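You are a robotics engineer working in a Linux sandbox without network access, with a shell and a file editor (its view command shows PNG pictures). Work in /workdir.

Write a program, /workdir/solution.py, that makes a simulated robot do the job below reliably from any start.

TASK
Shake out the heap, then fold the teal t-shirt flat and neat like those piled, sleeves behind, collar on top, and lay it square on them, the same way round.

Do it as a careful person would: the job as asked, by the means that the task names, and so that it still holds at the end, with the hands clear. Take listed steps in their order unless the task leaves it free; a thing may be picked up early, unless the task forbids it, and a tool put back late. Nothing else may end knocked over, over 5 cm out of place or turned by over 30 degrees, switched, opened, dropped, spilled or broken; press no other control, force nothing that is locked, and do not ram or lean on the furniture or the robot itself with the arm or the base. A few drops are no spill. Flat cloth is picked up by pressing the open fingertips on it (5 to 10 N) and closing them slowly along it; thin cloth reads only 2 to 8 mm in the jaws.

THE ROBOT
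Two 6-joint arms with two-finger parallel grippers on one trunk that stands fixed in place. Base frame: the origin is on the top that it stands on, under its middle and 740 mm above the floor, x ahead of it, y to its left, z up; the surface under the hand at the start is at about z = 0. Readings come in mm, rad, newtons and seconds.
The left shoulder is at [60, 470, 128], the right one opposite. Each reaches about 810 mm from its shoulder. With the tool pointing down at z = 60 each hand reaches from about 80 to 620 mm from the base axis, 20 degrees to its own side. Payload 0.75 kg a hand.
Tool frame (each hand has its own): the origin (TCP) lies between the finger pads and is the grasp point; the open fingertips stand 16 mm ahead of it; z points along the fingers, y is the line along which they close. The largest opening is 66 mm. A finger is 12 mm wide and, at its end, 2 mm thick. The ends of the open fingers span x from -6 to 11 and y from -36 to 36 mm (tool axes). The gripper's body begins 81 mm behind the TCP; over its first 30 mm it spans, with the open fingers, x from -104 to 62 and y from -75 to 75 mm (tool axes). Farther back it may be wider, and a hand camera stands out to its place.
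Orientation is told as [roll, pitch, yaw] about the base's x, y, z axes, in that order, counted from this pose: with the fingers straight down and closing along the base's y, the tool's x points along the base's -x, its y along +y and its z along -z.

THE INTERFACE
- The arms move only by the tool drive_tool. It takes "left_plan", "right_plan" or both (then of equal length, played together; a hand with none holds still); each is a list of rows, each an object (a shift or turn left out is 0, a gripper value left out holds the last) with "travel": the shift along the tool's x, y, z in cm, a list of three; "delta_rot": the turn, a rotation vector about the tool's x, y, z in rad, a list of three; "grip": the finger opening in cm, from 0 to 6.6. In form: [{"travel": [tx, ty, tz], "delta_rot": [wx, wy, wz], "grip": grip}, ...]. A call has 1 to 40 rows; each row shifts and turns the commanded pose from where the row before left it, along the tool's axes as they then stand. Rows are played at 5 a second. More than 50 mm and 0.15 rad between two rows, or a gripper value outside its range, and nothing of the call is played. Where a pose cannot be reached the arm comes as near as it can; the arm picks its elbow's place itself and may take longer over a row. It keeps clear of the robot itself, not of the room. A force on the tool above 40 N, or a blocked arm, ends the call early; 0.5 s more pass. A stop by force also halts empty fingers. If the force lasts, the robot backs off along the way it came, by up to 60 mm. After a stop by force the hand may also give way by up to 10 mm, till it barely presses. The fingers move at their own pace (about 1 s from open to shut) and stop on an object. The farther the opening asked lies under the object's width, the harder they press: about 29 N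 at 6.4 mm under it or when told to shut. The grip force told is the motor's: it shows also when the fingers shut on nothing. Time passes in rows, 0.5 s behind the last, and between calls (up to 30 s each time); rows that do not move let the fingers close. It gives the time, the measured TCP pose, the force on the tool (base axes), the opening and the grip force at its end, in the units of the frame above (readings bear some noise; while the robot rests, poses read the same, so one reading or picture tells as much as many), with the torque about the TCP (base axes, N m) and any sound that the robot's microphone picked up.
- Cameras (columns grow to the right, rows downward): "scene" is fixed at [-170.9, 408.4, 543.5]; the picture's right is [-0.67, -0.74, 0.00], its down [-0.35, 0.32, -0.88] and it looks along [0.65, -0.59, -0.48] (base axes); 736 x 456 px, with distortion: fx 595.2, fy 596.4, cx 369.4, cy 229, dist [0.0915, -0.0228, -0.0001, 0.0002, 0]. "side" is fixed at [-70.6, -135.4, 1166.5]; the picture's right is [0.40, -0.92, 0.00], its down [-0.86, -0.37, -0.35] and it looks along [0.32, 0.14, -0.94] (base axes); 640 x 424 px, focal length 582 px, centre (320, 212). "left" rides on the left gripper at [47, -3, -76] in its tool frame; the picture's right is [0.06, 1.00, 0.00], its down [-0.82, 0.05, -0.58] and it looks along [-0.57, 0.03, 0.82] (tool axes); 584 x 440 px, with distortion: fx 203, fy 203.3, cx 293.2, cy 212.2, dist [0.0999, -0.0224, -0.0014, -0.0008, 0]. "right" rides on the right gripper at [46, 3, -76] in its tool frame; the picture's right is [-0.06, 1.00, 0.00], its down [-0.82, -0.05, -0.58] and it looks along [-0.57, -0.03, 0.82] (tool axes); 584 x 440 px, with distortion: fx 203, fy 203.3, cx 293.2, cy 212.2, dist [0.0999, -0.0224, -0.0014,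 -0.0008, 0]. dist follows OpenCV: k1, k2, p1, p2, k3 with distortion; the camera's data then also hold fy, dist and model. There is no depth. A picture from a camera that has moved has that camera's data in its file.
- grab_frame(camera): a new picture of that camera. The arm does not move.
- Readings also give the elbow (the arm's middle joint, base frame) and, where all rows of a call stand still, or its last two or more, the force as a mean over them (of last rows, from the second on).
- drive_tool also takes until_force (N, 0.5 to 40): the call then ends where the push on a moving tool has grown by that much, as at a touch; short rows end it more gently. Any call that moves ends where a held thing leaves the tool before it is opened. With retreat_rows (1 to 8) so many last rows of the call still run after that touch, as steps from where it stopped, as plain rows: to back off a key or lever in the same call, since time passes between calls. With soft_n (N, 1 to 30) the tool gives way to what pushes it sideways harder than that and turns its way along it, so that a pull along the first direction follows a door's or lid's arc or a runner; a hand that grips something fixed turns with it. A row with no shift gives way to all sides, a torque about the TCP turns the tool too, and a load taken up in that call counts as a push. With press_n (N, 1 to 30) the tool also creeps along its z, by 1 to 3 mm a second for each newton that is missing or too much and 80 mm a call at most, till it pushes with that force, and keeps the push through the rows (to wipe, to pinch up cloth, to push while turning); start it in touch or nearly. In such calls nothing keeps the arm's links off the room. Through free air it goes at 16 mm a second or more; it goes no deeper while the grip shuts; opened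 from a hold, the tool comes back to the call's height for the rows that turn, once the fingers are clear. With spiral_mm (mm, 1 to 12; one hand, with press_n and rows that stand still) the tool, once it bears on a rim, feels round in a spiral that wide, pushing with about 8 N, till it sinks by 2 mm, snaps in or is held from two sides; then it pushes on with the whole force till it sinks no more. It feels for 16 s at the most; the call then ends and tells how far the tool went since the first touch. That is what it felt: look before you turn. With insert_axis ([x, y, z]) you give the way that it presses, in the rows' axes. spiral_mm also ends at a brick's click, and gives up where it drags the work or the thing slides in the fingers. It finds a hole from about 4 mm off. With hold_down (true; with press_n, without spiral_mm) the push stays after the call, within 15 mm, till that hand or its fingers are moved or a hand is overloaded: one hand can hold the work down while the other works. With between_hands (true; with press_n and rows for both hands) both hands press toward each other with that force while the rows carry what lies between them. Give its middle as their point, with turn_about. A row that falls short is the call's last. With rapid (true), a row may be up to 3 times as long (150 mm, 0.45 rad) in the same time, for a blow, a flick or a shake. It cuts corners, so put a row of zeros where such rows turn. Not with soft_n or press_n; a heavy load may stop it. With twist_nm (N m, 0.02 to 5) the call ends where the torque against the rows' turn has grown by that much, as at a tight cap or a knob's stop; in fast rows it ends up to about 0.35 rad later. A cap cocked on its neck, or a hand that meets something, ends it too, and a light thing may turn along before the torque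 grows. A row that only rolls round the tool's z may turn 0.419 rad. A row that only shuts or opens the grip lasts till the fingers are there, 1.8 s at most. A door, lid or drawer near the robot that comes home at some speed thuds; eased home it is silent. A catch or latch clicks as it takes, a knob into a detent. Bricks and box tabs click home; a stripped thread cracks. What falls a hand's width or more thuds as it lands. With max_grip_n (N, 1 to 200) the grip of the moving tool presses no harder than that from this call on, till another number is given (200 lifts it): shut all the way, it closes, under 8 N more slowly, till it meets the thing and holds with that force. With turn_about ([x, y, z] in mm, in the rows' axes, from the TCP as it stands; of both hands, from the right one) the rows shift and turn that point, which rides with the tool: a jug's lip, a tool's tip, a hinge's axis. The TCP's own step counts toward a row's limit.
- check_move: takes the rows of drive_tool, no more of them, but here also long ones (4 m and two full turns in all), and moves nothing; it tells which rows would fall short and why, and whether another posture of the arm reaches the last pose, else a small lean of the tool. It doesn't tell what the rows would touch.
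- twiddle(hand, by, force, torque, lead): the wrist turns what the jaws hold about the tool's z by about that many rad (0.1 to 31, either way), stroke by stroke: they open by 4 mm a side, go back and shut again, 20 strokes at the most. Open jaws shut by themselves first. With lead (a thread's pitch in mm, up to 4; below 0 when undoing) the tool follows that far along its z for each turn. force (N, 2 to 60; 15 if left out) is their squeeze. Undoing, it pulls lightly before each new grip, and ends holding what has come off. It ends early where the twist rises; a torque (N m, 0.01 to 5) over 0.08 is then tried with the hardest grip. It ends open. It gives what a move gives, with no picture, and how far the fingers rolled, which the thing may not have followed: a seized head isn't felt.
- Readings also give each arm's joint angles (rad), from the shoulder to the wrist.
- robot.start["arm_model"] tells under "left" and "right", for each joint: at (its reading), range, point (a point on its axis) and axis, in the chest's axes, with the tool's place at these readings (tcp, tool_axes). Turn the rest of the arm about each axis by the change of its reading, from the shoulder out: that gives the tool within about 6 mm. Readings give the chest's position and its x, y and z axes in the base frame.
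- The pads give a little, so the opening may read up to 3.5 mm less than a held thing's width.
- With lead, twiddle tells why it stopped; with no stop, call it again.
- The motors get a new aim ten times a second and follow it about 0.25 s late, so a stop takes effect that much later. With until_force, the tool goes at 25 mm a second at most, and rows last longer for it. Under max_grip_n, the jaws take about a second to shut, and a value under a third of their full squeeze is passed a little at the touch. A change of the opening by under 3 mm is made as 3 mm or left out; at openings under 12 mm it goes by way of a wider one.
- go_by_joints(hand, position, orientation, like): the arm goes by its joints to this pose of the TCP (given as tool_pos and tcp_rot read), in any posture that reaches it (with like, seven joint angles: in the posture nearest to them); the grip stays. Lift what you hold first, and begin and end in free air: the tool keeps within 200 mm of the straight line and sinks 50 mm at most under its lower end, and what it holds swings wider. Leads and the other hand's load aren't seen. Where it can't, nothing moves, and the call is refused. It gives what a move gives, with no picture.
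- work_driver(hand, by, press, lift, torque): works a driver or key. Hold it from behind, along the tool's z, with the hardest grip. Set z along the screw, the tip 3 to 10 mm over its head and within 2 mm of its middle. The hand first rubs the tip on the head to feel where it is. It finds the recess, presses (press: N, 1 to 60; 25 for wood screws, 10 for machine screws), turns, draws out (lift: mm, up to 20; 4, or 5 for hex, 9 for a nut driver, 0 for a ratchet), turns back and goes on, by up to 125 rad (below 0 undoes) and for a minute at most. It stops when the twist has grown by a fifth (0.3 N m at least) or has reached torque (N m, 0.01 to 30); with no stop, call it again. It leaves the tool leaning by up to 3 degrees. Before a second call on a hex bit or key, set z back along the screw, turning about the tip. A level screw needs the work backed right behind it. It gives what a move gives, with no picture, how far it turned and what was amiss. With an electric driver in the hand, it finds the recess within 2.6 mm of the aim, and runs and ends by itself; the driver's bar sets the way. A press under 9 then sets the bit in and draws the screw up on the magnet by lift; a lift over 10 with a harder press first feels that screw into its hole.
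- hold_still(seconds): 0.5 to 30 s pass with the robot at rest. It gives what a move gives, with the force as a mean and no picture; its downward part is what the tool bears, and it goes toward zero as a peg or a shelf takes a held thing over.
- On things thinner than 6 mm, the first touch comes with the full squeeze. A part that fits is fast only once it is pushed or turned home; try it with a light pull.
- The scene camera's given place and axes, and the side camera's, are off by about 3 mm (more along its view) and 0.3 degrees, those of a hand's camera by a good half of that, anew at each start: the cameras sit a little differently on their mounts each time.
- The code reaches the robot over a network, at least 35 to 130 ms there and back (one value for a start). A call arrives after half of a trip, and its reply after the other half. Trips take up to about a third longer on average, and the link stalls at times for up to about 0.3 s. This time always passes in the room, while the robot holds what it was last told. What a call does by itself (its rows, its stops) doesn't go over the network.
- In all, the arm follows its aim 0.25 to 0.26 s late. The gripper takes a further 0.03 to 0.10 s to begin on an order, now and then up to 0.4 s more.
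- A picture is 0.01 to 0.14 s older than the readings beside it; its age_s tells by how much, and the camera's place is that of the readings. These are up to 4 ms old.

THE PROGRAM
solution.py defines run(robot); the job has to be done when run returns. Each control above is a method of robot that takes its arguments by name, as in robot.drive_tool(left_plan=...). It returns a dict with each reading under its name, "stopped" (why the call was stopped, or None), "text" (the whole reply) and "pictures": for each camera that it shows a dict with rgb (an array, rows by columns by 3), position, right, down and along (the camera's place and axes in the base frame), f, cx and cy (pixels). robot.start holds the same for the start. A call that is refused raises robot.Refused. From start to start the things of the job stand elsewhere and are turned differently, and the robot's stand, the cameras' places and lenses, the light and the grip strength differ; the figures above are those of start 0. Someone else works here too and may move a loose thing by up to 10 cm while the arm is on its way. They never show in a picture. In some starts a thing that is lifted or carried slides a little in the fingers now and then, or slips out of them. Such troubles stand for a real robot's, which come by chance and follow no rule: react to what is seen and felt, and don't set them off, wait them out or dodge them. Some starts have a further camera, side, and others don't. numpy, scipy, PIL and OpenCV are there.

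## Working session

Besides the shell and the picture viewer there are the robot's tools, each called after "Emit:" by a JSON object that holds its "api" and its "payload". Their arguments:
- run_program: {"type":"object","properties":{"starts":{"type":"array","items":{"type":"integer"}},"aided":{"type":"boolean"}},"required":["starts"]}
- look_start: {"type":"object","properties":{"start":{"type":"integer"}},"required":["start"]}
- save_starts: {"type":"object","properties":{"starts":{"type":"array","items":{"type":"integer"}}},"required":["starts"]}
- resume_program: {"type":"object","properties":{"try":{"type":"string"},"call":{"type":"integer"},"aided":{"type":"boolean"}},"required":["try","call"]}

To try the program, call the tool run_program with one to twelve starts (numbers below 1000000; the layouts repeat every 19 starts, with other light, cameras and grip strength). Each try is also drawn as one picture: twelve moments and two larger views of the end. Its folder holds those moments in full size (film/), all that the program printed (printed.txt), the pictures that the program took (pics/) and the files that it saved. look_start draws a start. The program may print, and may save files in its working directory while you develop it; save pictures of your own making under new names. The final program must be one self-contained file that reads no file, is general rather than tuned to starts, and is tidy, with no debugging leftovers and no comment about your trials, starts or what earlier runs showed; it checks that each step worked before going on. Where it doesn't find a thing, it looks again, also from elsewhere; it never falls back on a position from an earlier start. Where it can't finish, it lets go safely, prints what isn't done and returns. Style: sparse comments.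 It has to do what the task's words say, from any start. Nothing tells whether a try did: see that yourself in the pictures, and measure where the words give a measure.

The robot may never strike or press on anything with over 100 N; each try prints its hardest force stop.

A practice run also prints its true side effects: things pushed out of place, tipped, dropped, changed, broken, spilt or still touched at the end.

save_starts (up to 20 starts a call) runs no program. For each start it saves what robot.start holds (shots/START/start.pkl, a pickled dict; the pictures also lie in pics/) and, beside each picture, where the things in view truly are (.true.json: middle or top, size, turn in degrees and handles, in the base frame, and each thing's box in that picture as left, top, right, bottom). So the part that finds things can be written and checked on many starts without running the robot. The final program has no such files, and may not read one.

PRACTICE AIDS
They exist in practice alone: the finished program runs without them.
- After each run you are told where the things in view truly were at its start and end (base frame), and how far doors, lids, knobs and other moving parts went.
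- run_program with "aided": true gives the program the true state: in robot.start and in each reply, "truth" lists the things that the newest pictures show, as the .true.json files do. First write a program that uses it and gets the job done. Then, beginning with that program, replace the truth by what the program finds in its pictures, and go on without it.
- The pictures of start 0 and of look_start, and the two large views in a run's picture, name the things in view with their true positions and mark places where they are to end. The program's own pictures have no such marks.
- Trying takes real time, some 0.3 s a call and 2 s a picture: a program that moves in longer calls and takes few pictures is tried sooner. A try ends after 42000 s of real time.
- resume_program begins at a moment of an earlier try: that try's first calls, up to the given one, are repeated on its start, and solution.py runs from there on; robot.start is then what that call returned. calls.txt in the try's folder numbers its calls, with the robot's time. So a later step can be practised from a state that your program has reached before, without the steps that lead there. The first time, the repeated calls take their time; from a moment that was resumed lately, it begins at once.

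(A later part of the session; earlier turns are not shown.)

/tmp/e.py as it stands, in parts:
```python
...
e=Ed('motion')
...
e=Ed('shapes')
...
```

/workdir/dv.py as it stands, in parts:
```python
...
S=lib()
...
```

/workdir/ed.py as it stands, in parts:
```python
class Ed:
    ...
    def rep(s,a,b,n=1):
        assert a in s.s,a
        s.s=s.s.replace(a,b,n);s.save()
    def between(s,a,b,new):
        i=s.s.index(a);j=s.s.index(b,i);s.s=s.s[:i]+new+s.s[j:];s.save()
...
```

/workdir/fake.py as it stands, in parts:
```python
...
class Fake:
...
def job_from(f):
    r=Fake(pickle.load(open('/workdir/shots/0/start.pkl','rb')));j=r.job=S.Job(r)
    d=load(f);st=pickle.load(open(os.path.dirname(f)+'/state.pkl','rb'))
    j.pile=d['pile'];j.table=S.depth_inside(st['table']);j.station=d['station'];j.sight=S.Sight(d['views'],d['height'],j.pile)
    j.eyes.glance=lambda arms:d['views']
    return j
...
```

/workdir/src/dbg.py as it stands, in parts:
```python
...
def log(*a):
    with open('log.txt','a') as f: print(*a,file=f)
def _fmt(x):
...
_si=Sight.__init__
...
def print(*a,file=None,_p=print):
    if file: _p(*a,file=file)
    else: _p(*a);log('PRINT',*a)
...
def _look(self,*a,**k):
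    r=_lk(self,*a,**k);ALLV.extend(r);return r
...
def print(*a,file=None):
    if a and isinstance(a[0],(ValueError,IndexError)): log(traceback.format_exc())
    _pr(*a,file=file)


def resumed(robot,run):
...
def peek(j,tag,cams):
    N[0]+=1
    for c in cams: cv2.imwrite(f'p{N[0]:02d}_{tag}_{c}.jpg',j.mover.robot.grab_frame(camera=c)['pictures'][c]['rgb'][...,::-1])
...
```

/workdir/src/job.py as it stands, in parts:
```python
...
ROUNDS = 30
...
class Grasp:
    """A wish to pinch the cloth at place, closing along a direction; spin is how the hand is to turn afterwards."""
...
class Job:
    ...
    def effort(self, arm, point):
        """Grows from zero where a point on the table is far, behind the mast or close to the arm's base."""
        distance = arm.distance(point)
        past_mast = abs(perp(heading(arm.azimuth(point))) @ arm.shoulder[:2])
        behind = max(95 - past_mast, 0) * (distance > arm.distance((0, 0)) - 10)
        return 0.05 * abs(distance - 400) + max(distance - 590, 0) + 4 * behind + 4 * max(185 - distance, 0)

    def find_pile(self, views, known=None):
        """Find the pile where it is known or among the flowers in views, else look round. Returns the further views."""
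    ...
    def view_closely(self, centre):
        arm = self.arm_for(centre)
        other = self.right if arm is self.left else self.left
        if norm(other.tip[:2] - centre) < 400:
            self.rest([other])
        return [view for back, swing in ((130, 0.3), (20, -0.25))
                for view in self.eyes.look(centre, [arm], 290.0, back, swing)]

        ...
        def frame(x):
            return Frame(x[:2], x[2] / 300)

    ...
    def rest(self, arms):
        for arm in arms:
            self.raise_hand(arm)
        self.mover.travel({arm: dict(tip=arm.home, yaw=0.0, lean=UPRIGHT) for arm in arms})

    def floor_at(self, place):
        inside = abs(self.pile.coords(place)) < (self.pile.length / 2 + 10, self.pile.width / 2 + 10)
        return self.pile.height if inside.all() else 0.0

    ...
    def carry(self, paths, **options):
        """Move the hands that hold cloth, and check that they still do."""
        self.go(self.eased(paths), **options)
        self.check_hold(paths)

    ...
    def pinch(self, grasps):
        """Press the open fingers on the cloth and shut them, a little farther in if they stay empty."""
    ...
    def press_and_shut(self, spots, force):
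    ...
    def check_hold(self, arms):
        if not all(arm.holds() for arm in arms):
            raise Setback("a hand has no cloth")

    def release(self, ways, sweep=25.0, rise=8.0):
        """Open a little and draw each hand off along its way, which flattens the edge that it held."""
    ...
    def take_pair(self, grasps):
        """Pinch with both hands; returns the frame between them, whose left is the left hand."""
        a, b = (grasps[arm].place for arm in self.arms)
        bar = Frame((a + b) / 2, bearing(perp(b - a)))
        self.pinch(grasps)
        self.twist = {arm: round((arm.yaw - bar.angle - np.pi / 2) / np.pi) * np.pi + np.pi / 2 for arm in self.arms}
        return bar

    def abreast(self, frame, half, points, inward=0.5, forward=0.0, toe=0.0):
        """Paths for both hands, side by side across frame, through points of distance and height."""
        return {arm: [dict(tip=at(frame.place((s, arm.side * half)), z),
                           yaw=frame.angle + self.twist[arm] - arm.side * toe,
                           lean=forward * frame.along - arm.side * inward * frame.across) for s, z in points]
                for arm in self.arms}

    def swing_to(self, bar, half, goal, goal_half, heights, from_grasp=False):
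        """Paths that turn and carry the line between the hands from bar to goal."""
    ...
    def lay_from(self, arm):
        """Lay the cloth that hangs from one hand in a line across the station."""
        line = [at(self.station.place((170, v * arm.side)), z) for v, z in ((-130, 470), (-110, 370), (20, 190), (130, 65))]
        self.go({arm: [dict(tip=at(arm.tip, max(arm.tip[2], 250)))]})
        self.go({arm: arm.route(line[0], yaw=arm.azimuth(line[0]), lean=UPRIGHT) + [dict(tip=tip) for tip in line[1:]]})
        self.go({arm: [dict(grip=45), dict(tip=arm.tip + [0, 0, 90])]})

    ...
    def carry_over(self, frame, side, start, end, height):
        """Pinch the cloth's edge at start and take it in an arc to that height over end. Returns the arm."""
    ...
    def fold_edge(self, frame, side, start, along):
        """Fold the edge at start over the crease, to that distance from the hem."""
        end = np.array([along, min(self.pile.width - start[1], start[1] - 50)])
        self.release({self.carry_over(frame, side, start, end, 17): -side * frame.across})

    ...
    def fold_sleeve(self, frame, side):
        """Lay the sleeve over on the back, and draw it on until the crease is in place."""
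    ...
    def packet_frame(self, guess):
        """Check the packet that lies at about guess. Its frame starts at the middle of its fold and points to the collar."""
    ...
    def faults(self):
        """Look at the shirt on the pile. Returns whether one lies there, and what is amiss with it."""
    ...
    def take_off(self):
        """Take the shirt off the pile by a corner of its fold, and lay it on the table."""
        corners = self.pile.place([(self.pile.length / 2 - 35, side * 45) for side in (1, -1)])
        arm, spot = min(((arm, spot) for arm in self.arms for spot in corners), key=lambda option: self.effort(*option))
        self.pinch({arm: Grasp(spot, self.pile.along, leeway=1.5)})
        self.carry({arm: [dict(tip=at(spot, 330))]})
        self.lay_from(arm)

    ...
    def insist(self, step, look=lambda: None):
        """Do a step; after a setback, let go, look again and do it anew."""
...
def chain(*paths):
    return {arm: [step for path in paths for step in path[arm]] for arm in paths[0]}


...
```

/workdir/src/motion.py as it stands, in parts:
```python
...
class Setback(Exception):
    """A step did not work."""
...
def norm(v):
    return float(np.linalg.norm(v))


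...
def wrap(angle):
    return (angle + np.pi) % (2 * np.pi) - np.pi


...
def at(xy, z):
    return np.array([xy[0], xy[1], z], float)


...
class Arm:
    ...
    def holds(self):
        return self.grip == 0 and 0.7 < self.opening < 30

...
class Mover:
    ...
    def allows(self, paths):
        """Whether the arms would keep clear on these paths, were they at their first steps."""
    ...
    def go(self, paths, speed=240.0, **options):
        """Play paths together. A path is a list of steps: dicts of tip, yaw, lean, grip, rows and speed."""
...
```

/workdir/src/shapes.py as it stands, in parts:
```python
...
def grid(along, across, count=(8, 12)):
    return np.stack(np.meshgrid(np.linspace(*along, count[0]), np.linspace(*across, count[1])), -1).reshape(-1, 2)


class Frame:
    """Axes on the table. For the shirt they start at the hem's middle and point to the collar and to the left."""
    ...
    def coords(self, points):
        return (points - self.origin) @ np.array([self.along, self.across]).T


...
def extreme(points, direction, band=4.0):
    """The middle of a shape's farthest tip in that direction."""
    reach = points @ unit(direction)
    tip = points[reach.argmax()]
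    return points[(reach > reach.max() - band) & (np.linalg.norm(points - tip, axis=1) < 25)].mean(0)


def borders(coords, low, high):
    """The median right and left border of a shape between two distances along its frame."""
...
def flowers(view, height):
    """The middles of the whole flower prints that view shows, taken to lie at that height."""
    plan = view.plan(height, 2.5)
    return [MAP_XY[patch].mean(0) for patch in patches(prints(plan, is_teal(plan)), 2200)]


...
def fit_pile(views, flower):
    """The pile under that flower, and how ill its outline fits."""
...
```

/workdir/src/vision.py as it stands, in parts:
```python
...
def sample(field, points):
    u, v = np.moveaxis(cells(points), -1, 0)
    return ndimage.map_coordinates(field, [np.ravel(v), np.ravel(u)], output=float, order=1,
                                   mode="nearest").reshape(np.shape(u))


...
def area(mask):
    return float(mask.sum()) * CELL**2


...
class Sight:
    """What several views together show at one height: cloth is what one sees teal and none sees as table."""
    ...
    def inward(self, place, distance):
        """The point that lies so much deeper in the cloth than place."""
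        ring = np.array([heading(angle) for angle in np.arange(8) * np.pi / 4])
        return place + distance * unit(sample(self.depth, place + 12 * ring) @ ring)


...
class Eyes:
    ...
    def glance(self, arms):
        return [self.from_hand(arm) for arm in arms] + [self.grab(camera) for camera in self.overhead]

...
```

```bash
cd /workdir && cat ed.py; cat mk.sh; cat > sh.py <<'E'
from dv import *
import re
def nums(t): return [float(x) for x in re.findall(r'-?\d+\.?\d*',t)]
for d in sorted(glob.glob('runs/03[5-9]_*')+glob.glob('runs/04*')):
    st=None
    for l in open(d+'/log.txt'):
        if l.startswith('pile '): n=nums(l.split('station Frame')[1]);st=S.Frame(n[:2],np.radians(n[2]))
        if l.startswith('> fold_sides'):
            n=nums(l.split('Frame')[1]);print(d[5:],st.coords(np.array(n[:2])).round(),round(n[2]-np.degrees(st.angle),1),'mast',round(np.hypot(*n[:2])))
E
python sh.py
```

```text
class Ed:
    def __init__(s,p): s.p='/workdir/src/'+p+'.py';s.s=open(s.p).read()
    def rep(s,a,b,n=1):
        assert a in s.s,a
        s.s=s.s.replace(a,b,n);s.save()
    def between(s,a,b,new):
        i=s.s.index(a);j=s.s.index(b,i);s.s=s.s[:i]+new+s.s[j:];s.save()
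    def save(s): open(s.p,'w').write(s.s)
cd /workdir; cat src/motion.py src/vision.py src/shapes.py src/job.py src/dbg.py ${1:+src/$1.py} > solution.py; python -c "import solution"
035_start58 [2. 6.] -0.3 mast 67
035_start59 [1. 4.] 0.2 mast 65
035_start60 [ 4. -5.] 2.1 mast 87
035_start61 [-0. -9.] -0.8 mast 87
035_start62 [-3. -8.] 1.8 mast 57
035_start63 [ 0. -2.] 2.1 mast 47
035_start67 [-5. -6.] 0.5 mast 82
035_start69 [-2.  2.] -0.1 mast 59
035_start70 [-2. -7.] 1.0 mast 58
035_start72 [-16.  -2.] -1.4 mast 78
035_start75 [1. 1.] 0.3 mast 63
036_start77 [-15.   7.] -2.4 mast 54
036_start79 [-19.   0.] 3.8 mast 76
036_start81 [-4.  5.] 0.2 mast 61
036_start82 [-8. -8.] 1.5 mast 61
036_start83 [-8. -2.] 2.1 mast 54
036_start83 [-7. -5.] -4.4 mast 55
036_start86 [ 4. -8.] 1.9 mast 90
```

```bash
cd /workdir && cp -r src old/src_036 && python - <<'E'
from ed import Ed
v=Ed('vision')
v.rep("""        self.views = views
        teal, self.wood""","""        self.views, self.height, self.pile = views, height, pile
        teal, self.wood""")
j=Ed('job')
# pile search
j.between("            guesses = [] if known is None or spot else [known]","                close = self.view_closely(guess)","""            guesses = []
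            for guess in (place for view in views for place in flowers(view, 42.0)):
                if all(norm(guess - other) > 70 for other in guesses):
                    guesses.append(guess)
            guesses.sort(key=lambda guess: fit_pile(views, at(guess, 42.0))[1])
            for guess in ([] if known is None or spot else [known]) + guesses[:2]:
""")
# pinch
j.between("        bared = Sight(self.eyes.glance(list(grasps))","    def press_and_shut","""        before = self.sight
        closer = Sight(before.views + self.eyes.glance(list(grasps)), before.height, before.pile)
        lost = {arm: max(sample(before.depth - closer.depth, grasp.place) - 7, 0) for arm, grasp in grasps.items()}
        if area(closer.wood & (before.depth > 14)) > 3500 or max(lost.values()) > 35:
            raise Setback("the shirt has been moved")
        for deeper, harder in ((0, 0), (8, 2), (22, 4)):
            empty = [arm for arm in grasps if not arm.holds()]
            if not empty:
                return
            if deeper:
                self.go({arm: [dict(plans[arm], tip=at(arm.tip, self.floor_at(arm.tip[:2]) + 60))] for arm in empty})
            self.press_and_shut({arm: closer.inward(grasps[arm].place, lost[arm] + deeper) for arm in empty},
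                                grasps[empty[0]].force + harder)
        self.check_hold(grasps)

""")
# hem guess
j.rep("""            if misfit > 32 or area(self.sight.cloth) < 52000 or not self.spreads or self.lays > 1:
                return None
""","""            if misfit > 32 or area(self.sight.cloth) < 52000 or not self.spreads or self.lays > 1:
                return None
            if any(map(self.just_held, frame.place([(0, 150), (0, -150)]))):
                return None
""")
j.rep("""            again = sum(norm(end - place) < 110 for end in pair for place in self.released) > 1
""","""            again = self.just_held(a) and self.just_held(b)
""")
j.rep("""    # Spreading
""","""    # Spreading

    def just_held(self, point):
        return any(norm(point - place) < 110 for place in self.released)
""")
j.rep("""[(72, 60), (30, 24), (20, 15)], 0.42, 0.42, 0.7)), speed=220)
""","""[(76, 60), (35, 24), (25, 15)], 0.42, 0.42, 0.7)), speed=220)
        self.released = [arm.tip[:2] for arm in self.arms]
""")
j.rep("first by its hem, then by its sleeve,","first by its sleeve, then by its hem,")
j.rep("(self.fold_hem, self.fold_sleeve, self.tuck, self.tuck)","(self.fold_sleeve, self.fold_hem, self.tuck, self.tuck)")
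j.rep("""            if self.insist(lambda: fold(frame, side), look) is False:
                break
            self.insist(look)
""","""            if self.insist(lambda: fold(frame, side), look):
                self.insist(look)
""")
j.between("    def fold_edge(","    def fold_sleeve(",'''    def fold_edge(self, frame, side, start, along):
        """Fold the edge at start over the crease, to that distance from the hem or as near as the mast allows."""
        end = np.array([along, min(self.pile.width - start[1], start[1] - 50)])
        while norm(frame.place(end * (1, side))) < 96:
            end += (2, 2)
        self.release({self.carry_over(frame, side, start, end, 17): -side * frame.across})
        return True

    def fold_hem(self, frame, side):
        """Fold the hem's corner in, unless it has followed the sleeve. True if it had not."""
        coords = frame.coords(self.sight.points) * (1, side)
        out = coords[(coords[:, 1] > self.pile.width / 2 + 16) & (coords[:, 0] < 90)]
        return len(out) > 15 and self.fold_edge(frame, side, extreme(out, (-0.6, 1)) + (5, -7), 14)

''')
j.rep('''        """Lay the sleeve over on the back, and draw it on until the crease is in place."""''','''        """Lay the sleeve over on the back, and draw it on until the crease is in place. True if it was out."""''')
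j.rep("""        if start[1] < self.pile.width / 2 + 25:
            return
""","""        if start[1] < self.pile.width / 2 + 25:
            return False
""")
j.rep("""        self.release({arm: inward})
""","""        self.release({arm: inward})
        return True
""")
j.rep("""        if len(out) > 15:
            start = extreme(out, (0, 1)) - (0, 6)
            self.fold_edge(frame, side, start, max(start[0], 12))
        return len(out) > 15
""","""        if len(out) <= 15:
            return False
        start = extreme(out, (0, 1)) - (0, 6)
        return self.fold_edge(frame, side, start, max(start[0], 14))
""")
s=Ed('shapes')
s.rep("""    coords = coords[(abs(coords) < (135, 110)).all(1)]
""","""    coords = coords[(abs(coords) < (135, 110)).all(1)]
    if area(depth > 0) < 20000 or cost > 40:
        return None, 40 + cost
""")
d=Ed('dbg')
d.rep("_si(self,views,height,pile,*a);self.height=height;","_si(self,views,height,pile,*a);")
E
grep -n "fit_pile" src/job.py; cat fake4.py
```

```text
59:            guesses.sort(key=lambda guess: fit_pile(views, at(guess, 42.0))[1])
65:                    pile, cost = fit_pile(close, flower)
from fake import *
import re
np.set_printoptions(precision=1,suppress=True)
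Fake.Refused=KeyError
for r in [f for a in sys.argv[1:] for f in sorted(glob.glob('runs/'+a))]:
    last=None
    for l in open(r+'/log.txt'):
        if l.startswith('  dump') and ' look ' in l: last=int(l.split()[1])
        if l.startswith(('< fold_half','> fold_sides','< strip_frame')):
            n=[float(x) for x in re.findall(r'-?\d+\.?\d*',l.split('Frame')[1])];p=S.Frame(n[:2],np.radians(n[2]))
            j=job_from(f'{r}/{last:02d}_look.pkl');j.observe=lambda *a:j.sight;j.find_pile=lambda *a:0;j.refolds=1
            for a,(e,m) in zip(j.arms,pickle.load(open(r+'/state.pkl','rb'))['arms']): a.errors=e;a.adopt(a.true_tip(),a.reading[1])
            try:
                if 'fold_half' in l:
                    b=j.both_can_stack(p);j.stack(p,b);print(r,'stack ok',b)
                    j.let_go(j.arms);d=load(sorted(glob.glob(r+'/*final.pkl'))[-1]);j.view_closely=lambda c:d['views'];j.eyes.look=lambda *a:[];j.pile.flower_area=6200
                    print(j.faults());j.take_off()
                elif 'strip' in l: j.fold_half(p,215);print(r,'half ok')
                else:
                    for side in(1,-1): j.fold_hem(p,side);j.fold_sleeve(p,side)
                    print(r,'sides ok')
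            except S.Setback as e: print(r,e,[x.name+':'+str(x.lineno) for x in traceback.extract_tb(e.__traceback__)][0:4])
```

```bash
cd /workdir && python - <<'E'
from ed import Ed
j=Ed('job')
j.rep("area(closer.wood & (before.depth > 14))","area(closer.wood & ~before.wood & (before.depth > 14))")
E
cat > src/e23.py <<'E'

def which(robot):
    import os
    n=int(os.getcwd().split('start')[-1].split('_')[0]);run=[r for r in sorted(os.listdir('/workdir/runs')) if r.startswith(('035_','036_')) and r.endswith(f'start{n}')][0]
    l=[x for x in open(f'/workdir/runs/{run}/log.txt') if x.startswith('< fold_half')][0]
    v=[float(x) for x in re.findall(r'-?\d+\.?\d*',l.split('Frame')[1])]
    return resumed(robot,run),Frame(v[:2],np.radians(v[2]))
def variant():
    q=open('/workdir/queue.txt').read().strip().split('\n');open('/workdir/queue.txt','w').write('\n'.join(q[1:]));log('VARIANT',q[0]);return q[0]
def shoulders(j,packet,half=62,inset=16,opening=60.,force=12.,lower=((0,208),(-25,190),(-80,152),(-135,100),(-180,46),(-203,20))):
    coords=packet.coords(j.sight.points);mid=borders(coords,150,200).mean()
    end=np.mean([borders(coords[:,::-1],v-8,v+8)[1] for v in (mid+half,mid-half)]);log('end',end,'mid',mid)
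    packet=Frame(packet.place((0,mid)),packet.angle)
    j.take_pair({arm:Grasp(packet.place((end-inset,half*arm.side)),packet.along,-.5*arm.side*packet.across,opening,wrap(j.pile.angle-packet.angle),.2,force) for arm in j.arms})
    peek(j,'pinched',['side','left'])
    aim,top=j.aim(),j.pile.height;aim=Frame(aim.origin,packet.angle+wrap(aim.angle-packet.angle))
    j.carry(j.abreast(packet,half,[(195,75),(170,140),(140,200),(110,260),(110,top+250)]),speed=150)
    peek(j,'lifted',['scene'])
    j.carry(chain(j.swing_to(Frame(packet.place((110,0)),packet.angle),half,Frame(aim.place((lower[0][0],0)),aim.angle),half,(top+250,top+250)),{a:[dict(rows=3)] for a in j.arms}),speed=150)
    peek(j,'hang',['scene','side'])
    pts=[(s,top+z) for s,z in lower]
    j.carry(chain(j.abreast(aim,half,pts[:3]),j.abreast(aim,half,pts[3:4],.5,.15)),speed=120)
    peek(j,'half',['scene'])
    j.carry(j.abreast(aim,half,pts[4:],.5,.3),speed=120)
    peek(j,'down',['scene','side'])
    j.release({arm:-j.pile.along for arm in j.arms})
    j.rest(j.arms);log(j.faults())
def experiment(robot):
    j,p=which(robot);j.refolds=3
    p=j.packet_frame(p);log('packet',_fmt(p));j.find_pile([],j.pile.flower)
    eval(variant())
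E
./mk.sh e23; echo "shoulders(j,p)" > queue.txt; cat fake.py; cat > fake5.py <<'E'
from fake import *
import re
Fake.Refused=KeyError
src=open('src/e23.py').read()
S.re=re;S.log=print;S.peek=lambda *a:0;exec(src,S.__dict__)
for r in [f for a in sys.argv[1:] for f in sorted(glob.glob('runs/'+a))]:
    last=None;p=None
    for l in open(r+'/log.txt'):
        if l.startswith('  dump') and ' look ' in l:
            last=int(l.split()[1])
            if p:
                j=job_from(f'{r}/{last:02d}_look.pkl');j.observe=lambda *a:j.sight;j.refolds=3;j.faults=lambda:0
                try: S.shoulders(j,j.packet_frame(p));print(r,'ok')
                except S.Setback as e: print(r,e,[x.name+':'+str(x.lineno) for x in traceback.extract_tb(e.__traceback__)][0:4])
                break
        if l.startswith('< fold_half'):
            n=[float(x) for x in re.findall(r'-?\d+\.?\d*',l.split('Frame')[1])];p=S.Frame(n[:2],np.radians(n[2]))
E
python fake5.py '036_*'; grep -n "> stack" runs/03[56]*/log.txt
```

```text
"""dry run of single steps on dumped states with an ideal robot"""
from dv import *
import traceback
class Fake:
    def __init__(s,start): s.start=start;s.job=None
    def drive_tool(s,**k):
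        r=dict(s.start,stopped=None,text='')
        for a in s.job.arms:
            tip,ax=a.command
            r[a.name+'_tool_pos']=tip-S.TIP*ax[:,2];r[a.name+'_tcp_rot']=S.Rot.from_matrix(ax@S.FINGERS_DOWN).as_euler('xyz')
            r[a.name+'_opening']=a.grip or 3.;r[a.name+'_wrist_force']=[0,0,12]
        return r
def job_from(f):
    r=Fake(pickle.load(open('/workdir/shots/0/start.pkl','rb')));j=r.job=S.Job(r)
    d=load(f);st=pickle.load(open(os.path.dirname(f)+'/state.pkl','rb'))
    j.pile=d['pile'];j.table=S.depth_inside(st['table']);j.station=d['station'];j.sight=S.Sight(d['views'],d['height'],j.pile)
    j.eyes.glance=lambda arms:d['views']
    return j
if __name__=='__main__':
    np.set_printoptions(precision=1,suppress=True)
    for f in [f for a in sys.argv[1:] for f in sorted(glob.glob('runs/'+a+'*.pkl'))]:
        j=job_from(f);j.plan_station();pg=j.plan_grasps;costs=[]
        def spy(g): r=pg(g);costs.append(round(r[1]) if r[0] else -1);return r
        j.plan_grasps=spy
        try:
            j.observe();hem=j.find_hem();fr=j.shirt_frame()
            what='flat' if fr else 'hem' if hem else 'spread'
            j.lay_flat(hem) if hem else j.spread()
            print(f[9:-4],what,'ok',costs)
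        except S.Setback as e: print(f[9:-4],what,e,costs,[x.name for x in traceback.extract_tb(e.__traceback__)][1:4])
end 197.91165871992087 mid 3.3529851661531467
0
runs/036_start81 ok
end 210.62604391355433 mid -6.8407300553620445
0
runs/036_start82 ok
end 210.64040201162828 mid 4.765902154170426
0
runs/036_start83 ok
end 210.0348866972991 mid 0.4396403856991924
0
runs/036_start86 ok
runs/035_start58/log.txt:224:> stack call 180 [Frame([ 235.4 -103. ],-32.1), True]
runs/035_start59/log.txt:199:> stack call 161 [Frame([ 222.6 -111.1],-35.2), True]
runs/035_start60/log.txt:400:> stack call 317 [Frame([ 196.2 -130.6],-36.5), True]
runs/035_start61/log.txt:270:> stack call 216 [Frame([286.9 -18.4],11.0), False]
runs/035_start62/log.txt:239:> stack call 193 [Frame([268.4   3.3],3.3), True]
runs/035_start69/log.txt:240:> stack call 193 [Frame([284.1  11.5],5.8), True]
runs/035_start70/log.txt:205:> stack call 174 [Frame([ 163.3 -130. ],-38.4), True]
runs/035_start72/log.txt:272:> stack call 220 [Frame([266.  -33.5],-1.1), False]
runs/035_start75/log.txt:227:> stack call 184 [Frame([ 222.1 -123.4],-32.5), True]
runs/036_start81/log.txt:253:> stack call 186 [Frame([270.8 -30.8],-2.4), True]
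runs/036_start82/log.txt:281:> stack call 204 [Frame([ 168.4 -119.4],-32.7), True]
runs/036_start83/log.txt:236:> stack call 174 [Frame([252.4 -26.8],-7.8), False]
runs/036_start83/log.txt:595:> stack call 429 [Frame([240.8 -47.1],-17.3), False]
runs/036_start86/log.txt:257:> stack call 164 [Frame([277.3 -36.2],-3.5), False]
runs/036_start86/log.txt:270:> stack call 168 [Frame([277.3 -36.2],-3.5), False]
runs/036_start86/log.txt:283:> stack call 172 [Frame([277.3 -36.2],-3.5), False]
```

Emit:
{"api": "resume_program", "payload": {"try": "036_start82", "call": 204}}

```text
start 82: the program ran to its end; ended at 341 s after 46 calls; force stops 0; side effects: none; picture: runs/037_start82/film.png
truly, at the start (base frame, mm): teal t-shirt middle [168.0, -85.0, 32.0], its own corners (two of the hem, then the upper outer ends) [[228.0, -137.0, 1.0], [171.0, -93.0, 1.0], [201.0, 20.0, 1.0], [154.0, -179.0, 1.0]], the middle of its top edge [124.0, -11.0, 5.0], 21% lying open; folded teal t-shirt middle [308.0, 139.0, 31.0], turned 28.0 degrees
truly, at the end (base frame, mm): teal t-shirt middle [339.0, 57.0, 35.0], its own corners (two of the hem, then the upper outer ends) [[251.0, 192.0, 60.0], [324.0, 219.0, 45.0], [311.0, -2.0, 21.0], [424.0, -16.0, 24.0]], the middle of its top edge [371.0, -118.0, 3.0], 46% lying open; folded teal t-shirt middle [308.0, 139.0, 31.0], turned 28.0 degrees; folded teal t-shirt middle [306.0, 134.0, 10.0], turned 25.0 degrees
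```

```bash
cd /workdir; grep -v -E 'plan_grasps|reg ' runs/037_start82/log.txt | cut -c1-190 | tail -40; cat pk.py; ls runs/037_start82
```

```text
  go 1 t278 real 1491  | l [ 385. -166.  130.] e [ 0. -0. -0.] F [ 16. -26.   1.] o 28.3
  go 2 t283 real 1493  | l [200.  63. 360.] e [-4.  3.  1.] F [ 1. -2. -6.] o 65.9 | r [ 168. -314.  360.] e [-2. -1. -0.] F [-0. -3. -8.] o 65.8
< observe Sight(40204,white 0)
  dump 1 look calls 5
< packet_frame Frame([ 177.  -100.9],-34.6)
packet Frame([ 177.  -100.9],-34.6)
> find_pile call 5 [[], [331.7 101.6]]
> view_closely call 5 [[331.7 101.6]]
  go 6 t286 real 1499  | l [324. 276. 290.] e [ 4.  1. 10.] F [ 2. -2.  4.] o 65.9
  go 9 t290 real 1503  | l [222.  72. 290.] e [-5.  1. 12.] F [ -5.  15. -12.] o 65.9
< view_closely 4 views
  dump 2 close calls 11
< find_pile 4 views
VARIANT shoulders(j,p)
end 211.53820889049337 mid -7.562870540567282
> pinch call 11 [{left:G([ 368.8 -167.3],-35,sp -0.5), right:G([ 298.3 -269.3],-35,sp -0.5)}]
  go 12 t297 real 1509  | l [ 369. -167.  135.] e [ 4. -6. 19.] F [ 2. -2.  3.] o 59.0 | r [ 298. -269.  135.] e [ 5. -1.  6.] F [-0.  1.  5.] o 59.8
  go 16 t299 real 1512  | l [ 369. -167.   40.] e [  5. -10.  23.] F [ 1. -2.  3.] o 59.0 | r [ 298. -269.   40.] e [7. 1. 9.] F [1. 1. 6.] o 59.8
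  go 17 t301 real 1518  | l [ 369. -167.    3.] e [ 2. -4. 12.] F [ 4. -3.  6.] o 59.0 | r [ 298. -269.    5.] e [2. 1. 8.] F [1. 0. 5.] o 59.7
  go 18 t302 real 1527  | l [ 369. -167.   -3.] e [ 3. -5. 17.] F [ 2. -3.  7.] o 59.0 | r [ 298. -269.    3.] e [3. 2. 9.] F [ 3. -0.  7.] o 59.7
  go 19 t302 real 1535  | l [ 369. -167.   -9.] e [ 4. -5. 22.] F [-10.  16.  10.] o 59.0 | r [ 298. -269.    2.] e [3. 2. 9.] F [ 2. -1.  8.] o 59.8
  go 20 t303 real 1543  | l [ 369. -167.  -15.] e [ 5. -7. 28.] F [-9. 14. 14.] o 58.9 | r [ 298. -269.   -0.] e [ 4.  2. 10.] F [ 1. -2. 12.] o 59.8
  go 21 t304 real 1550  | r [ 298. -269.   -1.] e [ 4.  3. 11.] F [ 1. -2. 12.] o 59.8
  go 22 t307 real 1572  | l [ 369. -167.  -20.] e [ -2. -11.  28.] F [-7.  9. 12.] o 2.9 | r [ 298. -269.   -1.] e [ 4.  5. 11.] F [ 2.  1. 11.] o 3.4
  go 25 t310 real 1601  | l [ 298. -119.  289.] e [-10.   1. -10.] F [ 10. -23.   8.] o 2.6 | r [ 228. -221.  289.] e [-4. -1. -2.] F [-1. -3. -8.] o 3.2
  go 27 t314 real 1623  | l [419.  69. 289.] e [-8. -2. -9.] F [  8. -10.   3.] o 2.6 | r [309.  13. 289.] e [-0. -3. -1.] F [ -4. -18. -12.] o 3.2
  go 30 t317 real 1651  | l [358. 190. 139.] e [-2.  0. -9.] F [12. -8.  1.] o 2.6 | r [248. 134. 139.] e [ 6. -3.  0.] F [  0. -10.  -1.] o 3.2
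  go 32 t319 real 1669  | l [328. 250.  59.] e [ 0. -3. -7.] F [ 8. -4. -1.] o 2.6 | r [217. 194.  59.] e [ 8. -3.  1.] F [1. 1. 5.] o 3.2
  go 35 t322 real 1690  | l [316. 273. 169.] e [ -1.   4. -13.] F [ 1. -1. -5.] o 27.5 | r [206. 217. 169.] e [ -2.  -0. -24.] F [ 1. 28.  2.] o 28.2
  go 36 t329 real 1696  | l [290. 410. 300.] e [ -2.   8. -16.] F [ 2. -1. -5.] o 27.5 | r [ 290. -410.  300.] e [-4.  1.  1.] F [-2. -0. -7.] o 28.2
> faults call 36 []
> view_closely call 36 [[314.5 139.2]]
  go 37 t332 real 1698  | l [295. 304. 290.] e [-1. 10. -7.] F [ 3. -0.  6.] o 65.4
  go 40 t336 real 1702  | l [217. 105. 290.] e [-2. -1. -4.] F [ -2.  12. -10.] o 65.4
< view_closely 4 views
  dump 8 close calls 42
  go 43 t341 real 1706  | l [368. 252. 250.] e [ 2. -1. -5.] F [-10.   5.  -6.] o 65.4
< faults [True, [its front does not show]]
  dump 9 final calls 45
(True, ['its front does not show'])
"""peeks and final of runs. pk.py zoom run..."""
from dv import *
z=float(sys.argv[1]);ims=[];cols=int(os.environ.get('COLS',6))
def inframe(m,fr,box,z):
    sv=np.stack(np.meshgrid(np.arange(box[1],box[0],-2/z),np.arange(box[2],-box[2],-2/z),indexing='ij'),-1)
    return cv2.remap(m,S.cells(fr.place(sv)).astype(np.float32),None,cv2.INTER_CUBIC),lambda c:(int((box[2]-c[1])*z/2),int((box[1]-c[0])*z/2))
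for r in [f for a in sys.argv[2:] for f in sorted(glob.glob('runs/'+a+'*'))]:
    for f in sorted(glob.glob(r+'/p[0-9]*.jpg')):
        im=cv2.imread(f)[...,::-1];h,w=im.shape[:2];im=im[:int(h*.8),w//2-int(h*.45):w//2+int(h*.45)] if 'left' in f or 'right' in f else im
        im=cv2.resize(im,None,fx=z*396/im.shape[1],fy=z*396/im.shape[1],interpolation=cv2.INTER_AREA);cv2.putText(im,r[5:8]+os.path.basename(f)[3:-4],(4,14),0,.45,(255,255,0),1);ims.append(im)
    for f in sorted(glob.glob(r+'/*_final.pkl')):
        d=load(f);p=d['pile'];fr=S.Frame(p.origin,p.angle+np.pi)
        for v in [v for v in d['views'] if v.focal[0]<260][:2]:
            im,px=inframe(v.plan(55,2.5),fr,(-160,160,180),z*2.2);cv2.rectangle(im,px((p.length/2,p.width/2)),px((-p.length/2,-p.width/2)),(255,0,0),1)
            cv2.circle(im,px(fr.coords(p.flower)),4,(255,0,0),-1);ims.append(im)
    while len(ims)%cols: ims.append(ims[0]*0)
sheet(ims,cols)
01_look.pkl
02_close.pkl
08_close.pkl
09_final.pkl
calls.txt
film
film.png
log.txt
p03_pinched_left.jpg
p03_pinched_side.jpg
p04_lifted_scene.jpg
p05_hang_scene.jpg
p05_hang_side.jpg
p06_half_scene.jpg
p07_down_scene.jpg
p07_down_side.jpg
pics
printed.txt
solution.py
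```

```bash
cd /workdir && COLS=5 python pk.py 0.95 037
```

```text
(no output)
```

View /workdir/v/a.png

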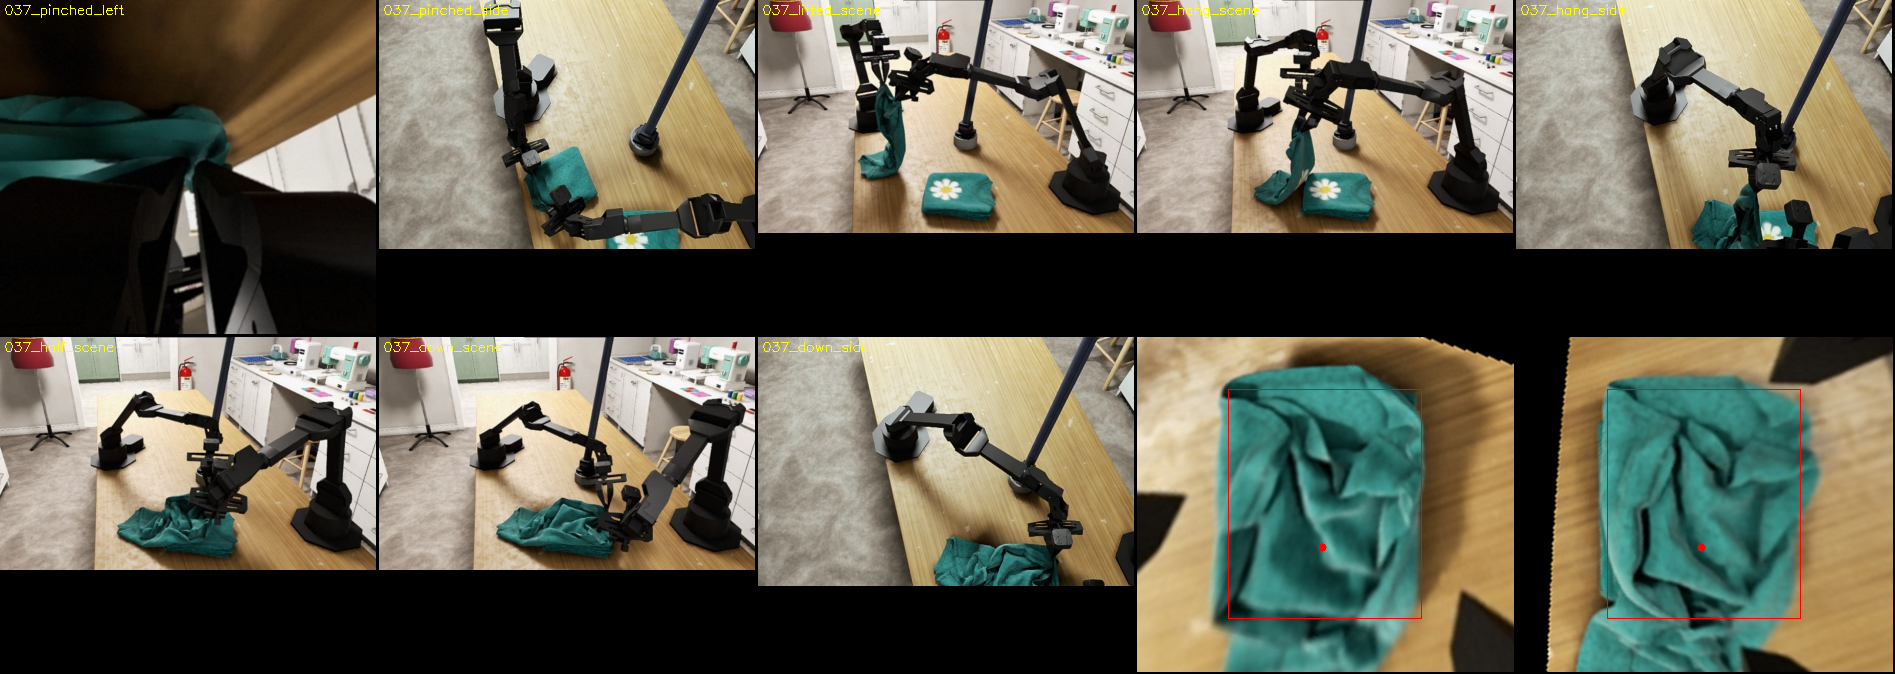

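```bash
cd /workdir && python - <<'E'
from ed import Ed
j=Ed('job')
j.between("    def take_off(self):","    # The whole job",'''    def take_off(self):
        """Take the shirt off the pile and lay it on the table; lifted by a shoulder, it falls open."""
        spots = self.pile.place(grid((25 - self.pile.length / 2, self.pile.length / 2 - 35), (-45, 45), (2, 2)))
        arm, spot = min(((arm, spot) for arm in self.arms for spot in spots),
                        key=lambda option: self.effort(*option) + 0.2 * self.pile.coords(option[1])[0])
        self.pinch({arm: Grasp(spot, self.pile.along, leeway=1.5)})
        self.carry({arm: [dict(tip=at(spot, 380))]})
        self.lay_from(arm)

''')
j.rep("end, inward = np.array([315, self","end, inward = np.array([SLEEVE_END, self")
j.rep("FOLD_GRIP = 58.0\n","FOLD_GRIP = 58.0\nSLEEVE_END = 315\n")
d=Ed('dbg')
d.rep("NOSIDE=['86','77']","NOSIDE=['88','87']")
d.rep("STACKINGS=2;ROUNDS=12","""STACKINGS=2;ROUNDS=16
import os
_n=os.getcwd().split('start')[-1]
if _n.isdigit() and int(_n) in (76,80,85,88,92,96): SLEEVE_END=329""")
E
./mk.sh; python fake4.py '035_start6[129]' '035_start7*' '036_start8[12]' 2>&1 | tail -50
```

```text
runs/035_start61 sides ok
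runs/035_start61 half ok
runs/035_start61 stack ok False
(True, ['its front is pleated'])
runs/035_start62 sides ok
runs/035_start62 half ok
runs/035_start62 stack ok True
(True, ["it hangs over the pile's edge", 'its front is pleated'])
runs/035_start69 sides ok
runs/035_start69 half ok
runs/035_start69 stack ok True
(True, [])
runs/035_start70 sides ok
runs/035_start70 half ok
runs/035_start70 stack ok True
(True, [])
runs/035_start72 sides ok
runs/035_start72 half ok
runs/035_start72 stack ok False
(True, [])
runs/035_start75 sides ok
runs/035_start75 half ok
runs/035_start75 stack ok True
(True, ["it lies off the pile's middle"])
runs/036_start81 sides ok
runs/036_start81 half ok
runs/036_start81 the folded shirt is not square or not of the pile's size ['<module>:15', 'stack:1670', 'packet_frame:1589']
runs/036_start82 sides ok
runs/036_start82 half ok
runs/036_start82 the folded shirt is not square or not of the pile's size ['<module>:15', 'stack:1670', 'packet_frame:1589']
```

```bash
cd /workdir && ./mk.sh && tail -5 solution.py && grep -n "SLEEVE_END" solution.py && ls runs | tail -3
```

```text
    dump('final',[v for back,swing in ((130,.3),(20,-.25)) for v in j.eyes.look(c,[a],250.,back,swing)],j,height=50.)
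STACKINGS=2;ROUNDS=16
import os
_n=os.getcwd().split('start')[-1]
if _n.isdigit() and int(_n) in (76,80,85,88,92,96): SLEEVE_END=329
915:SLEEVE_END = 315
1481:        end, inward = np.array([SLEEVE_END, self.pile.width + 20 - start[1]]), -side * frame.across
1937:if _n.isdigit() and int(_n) in (76,80,85,88,92,96): SLEEVE_END=329
036_start83
036_start86
037_start82
```

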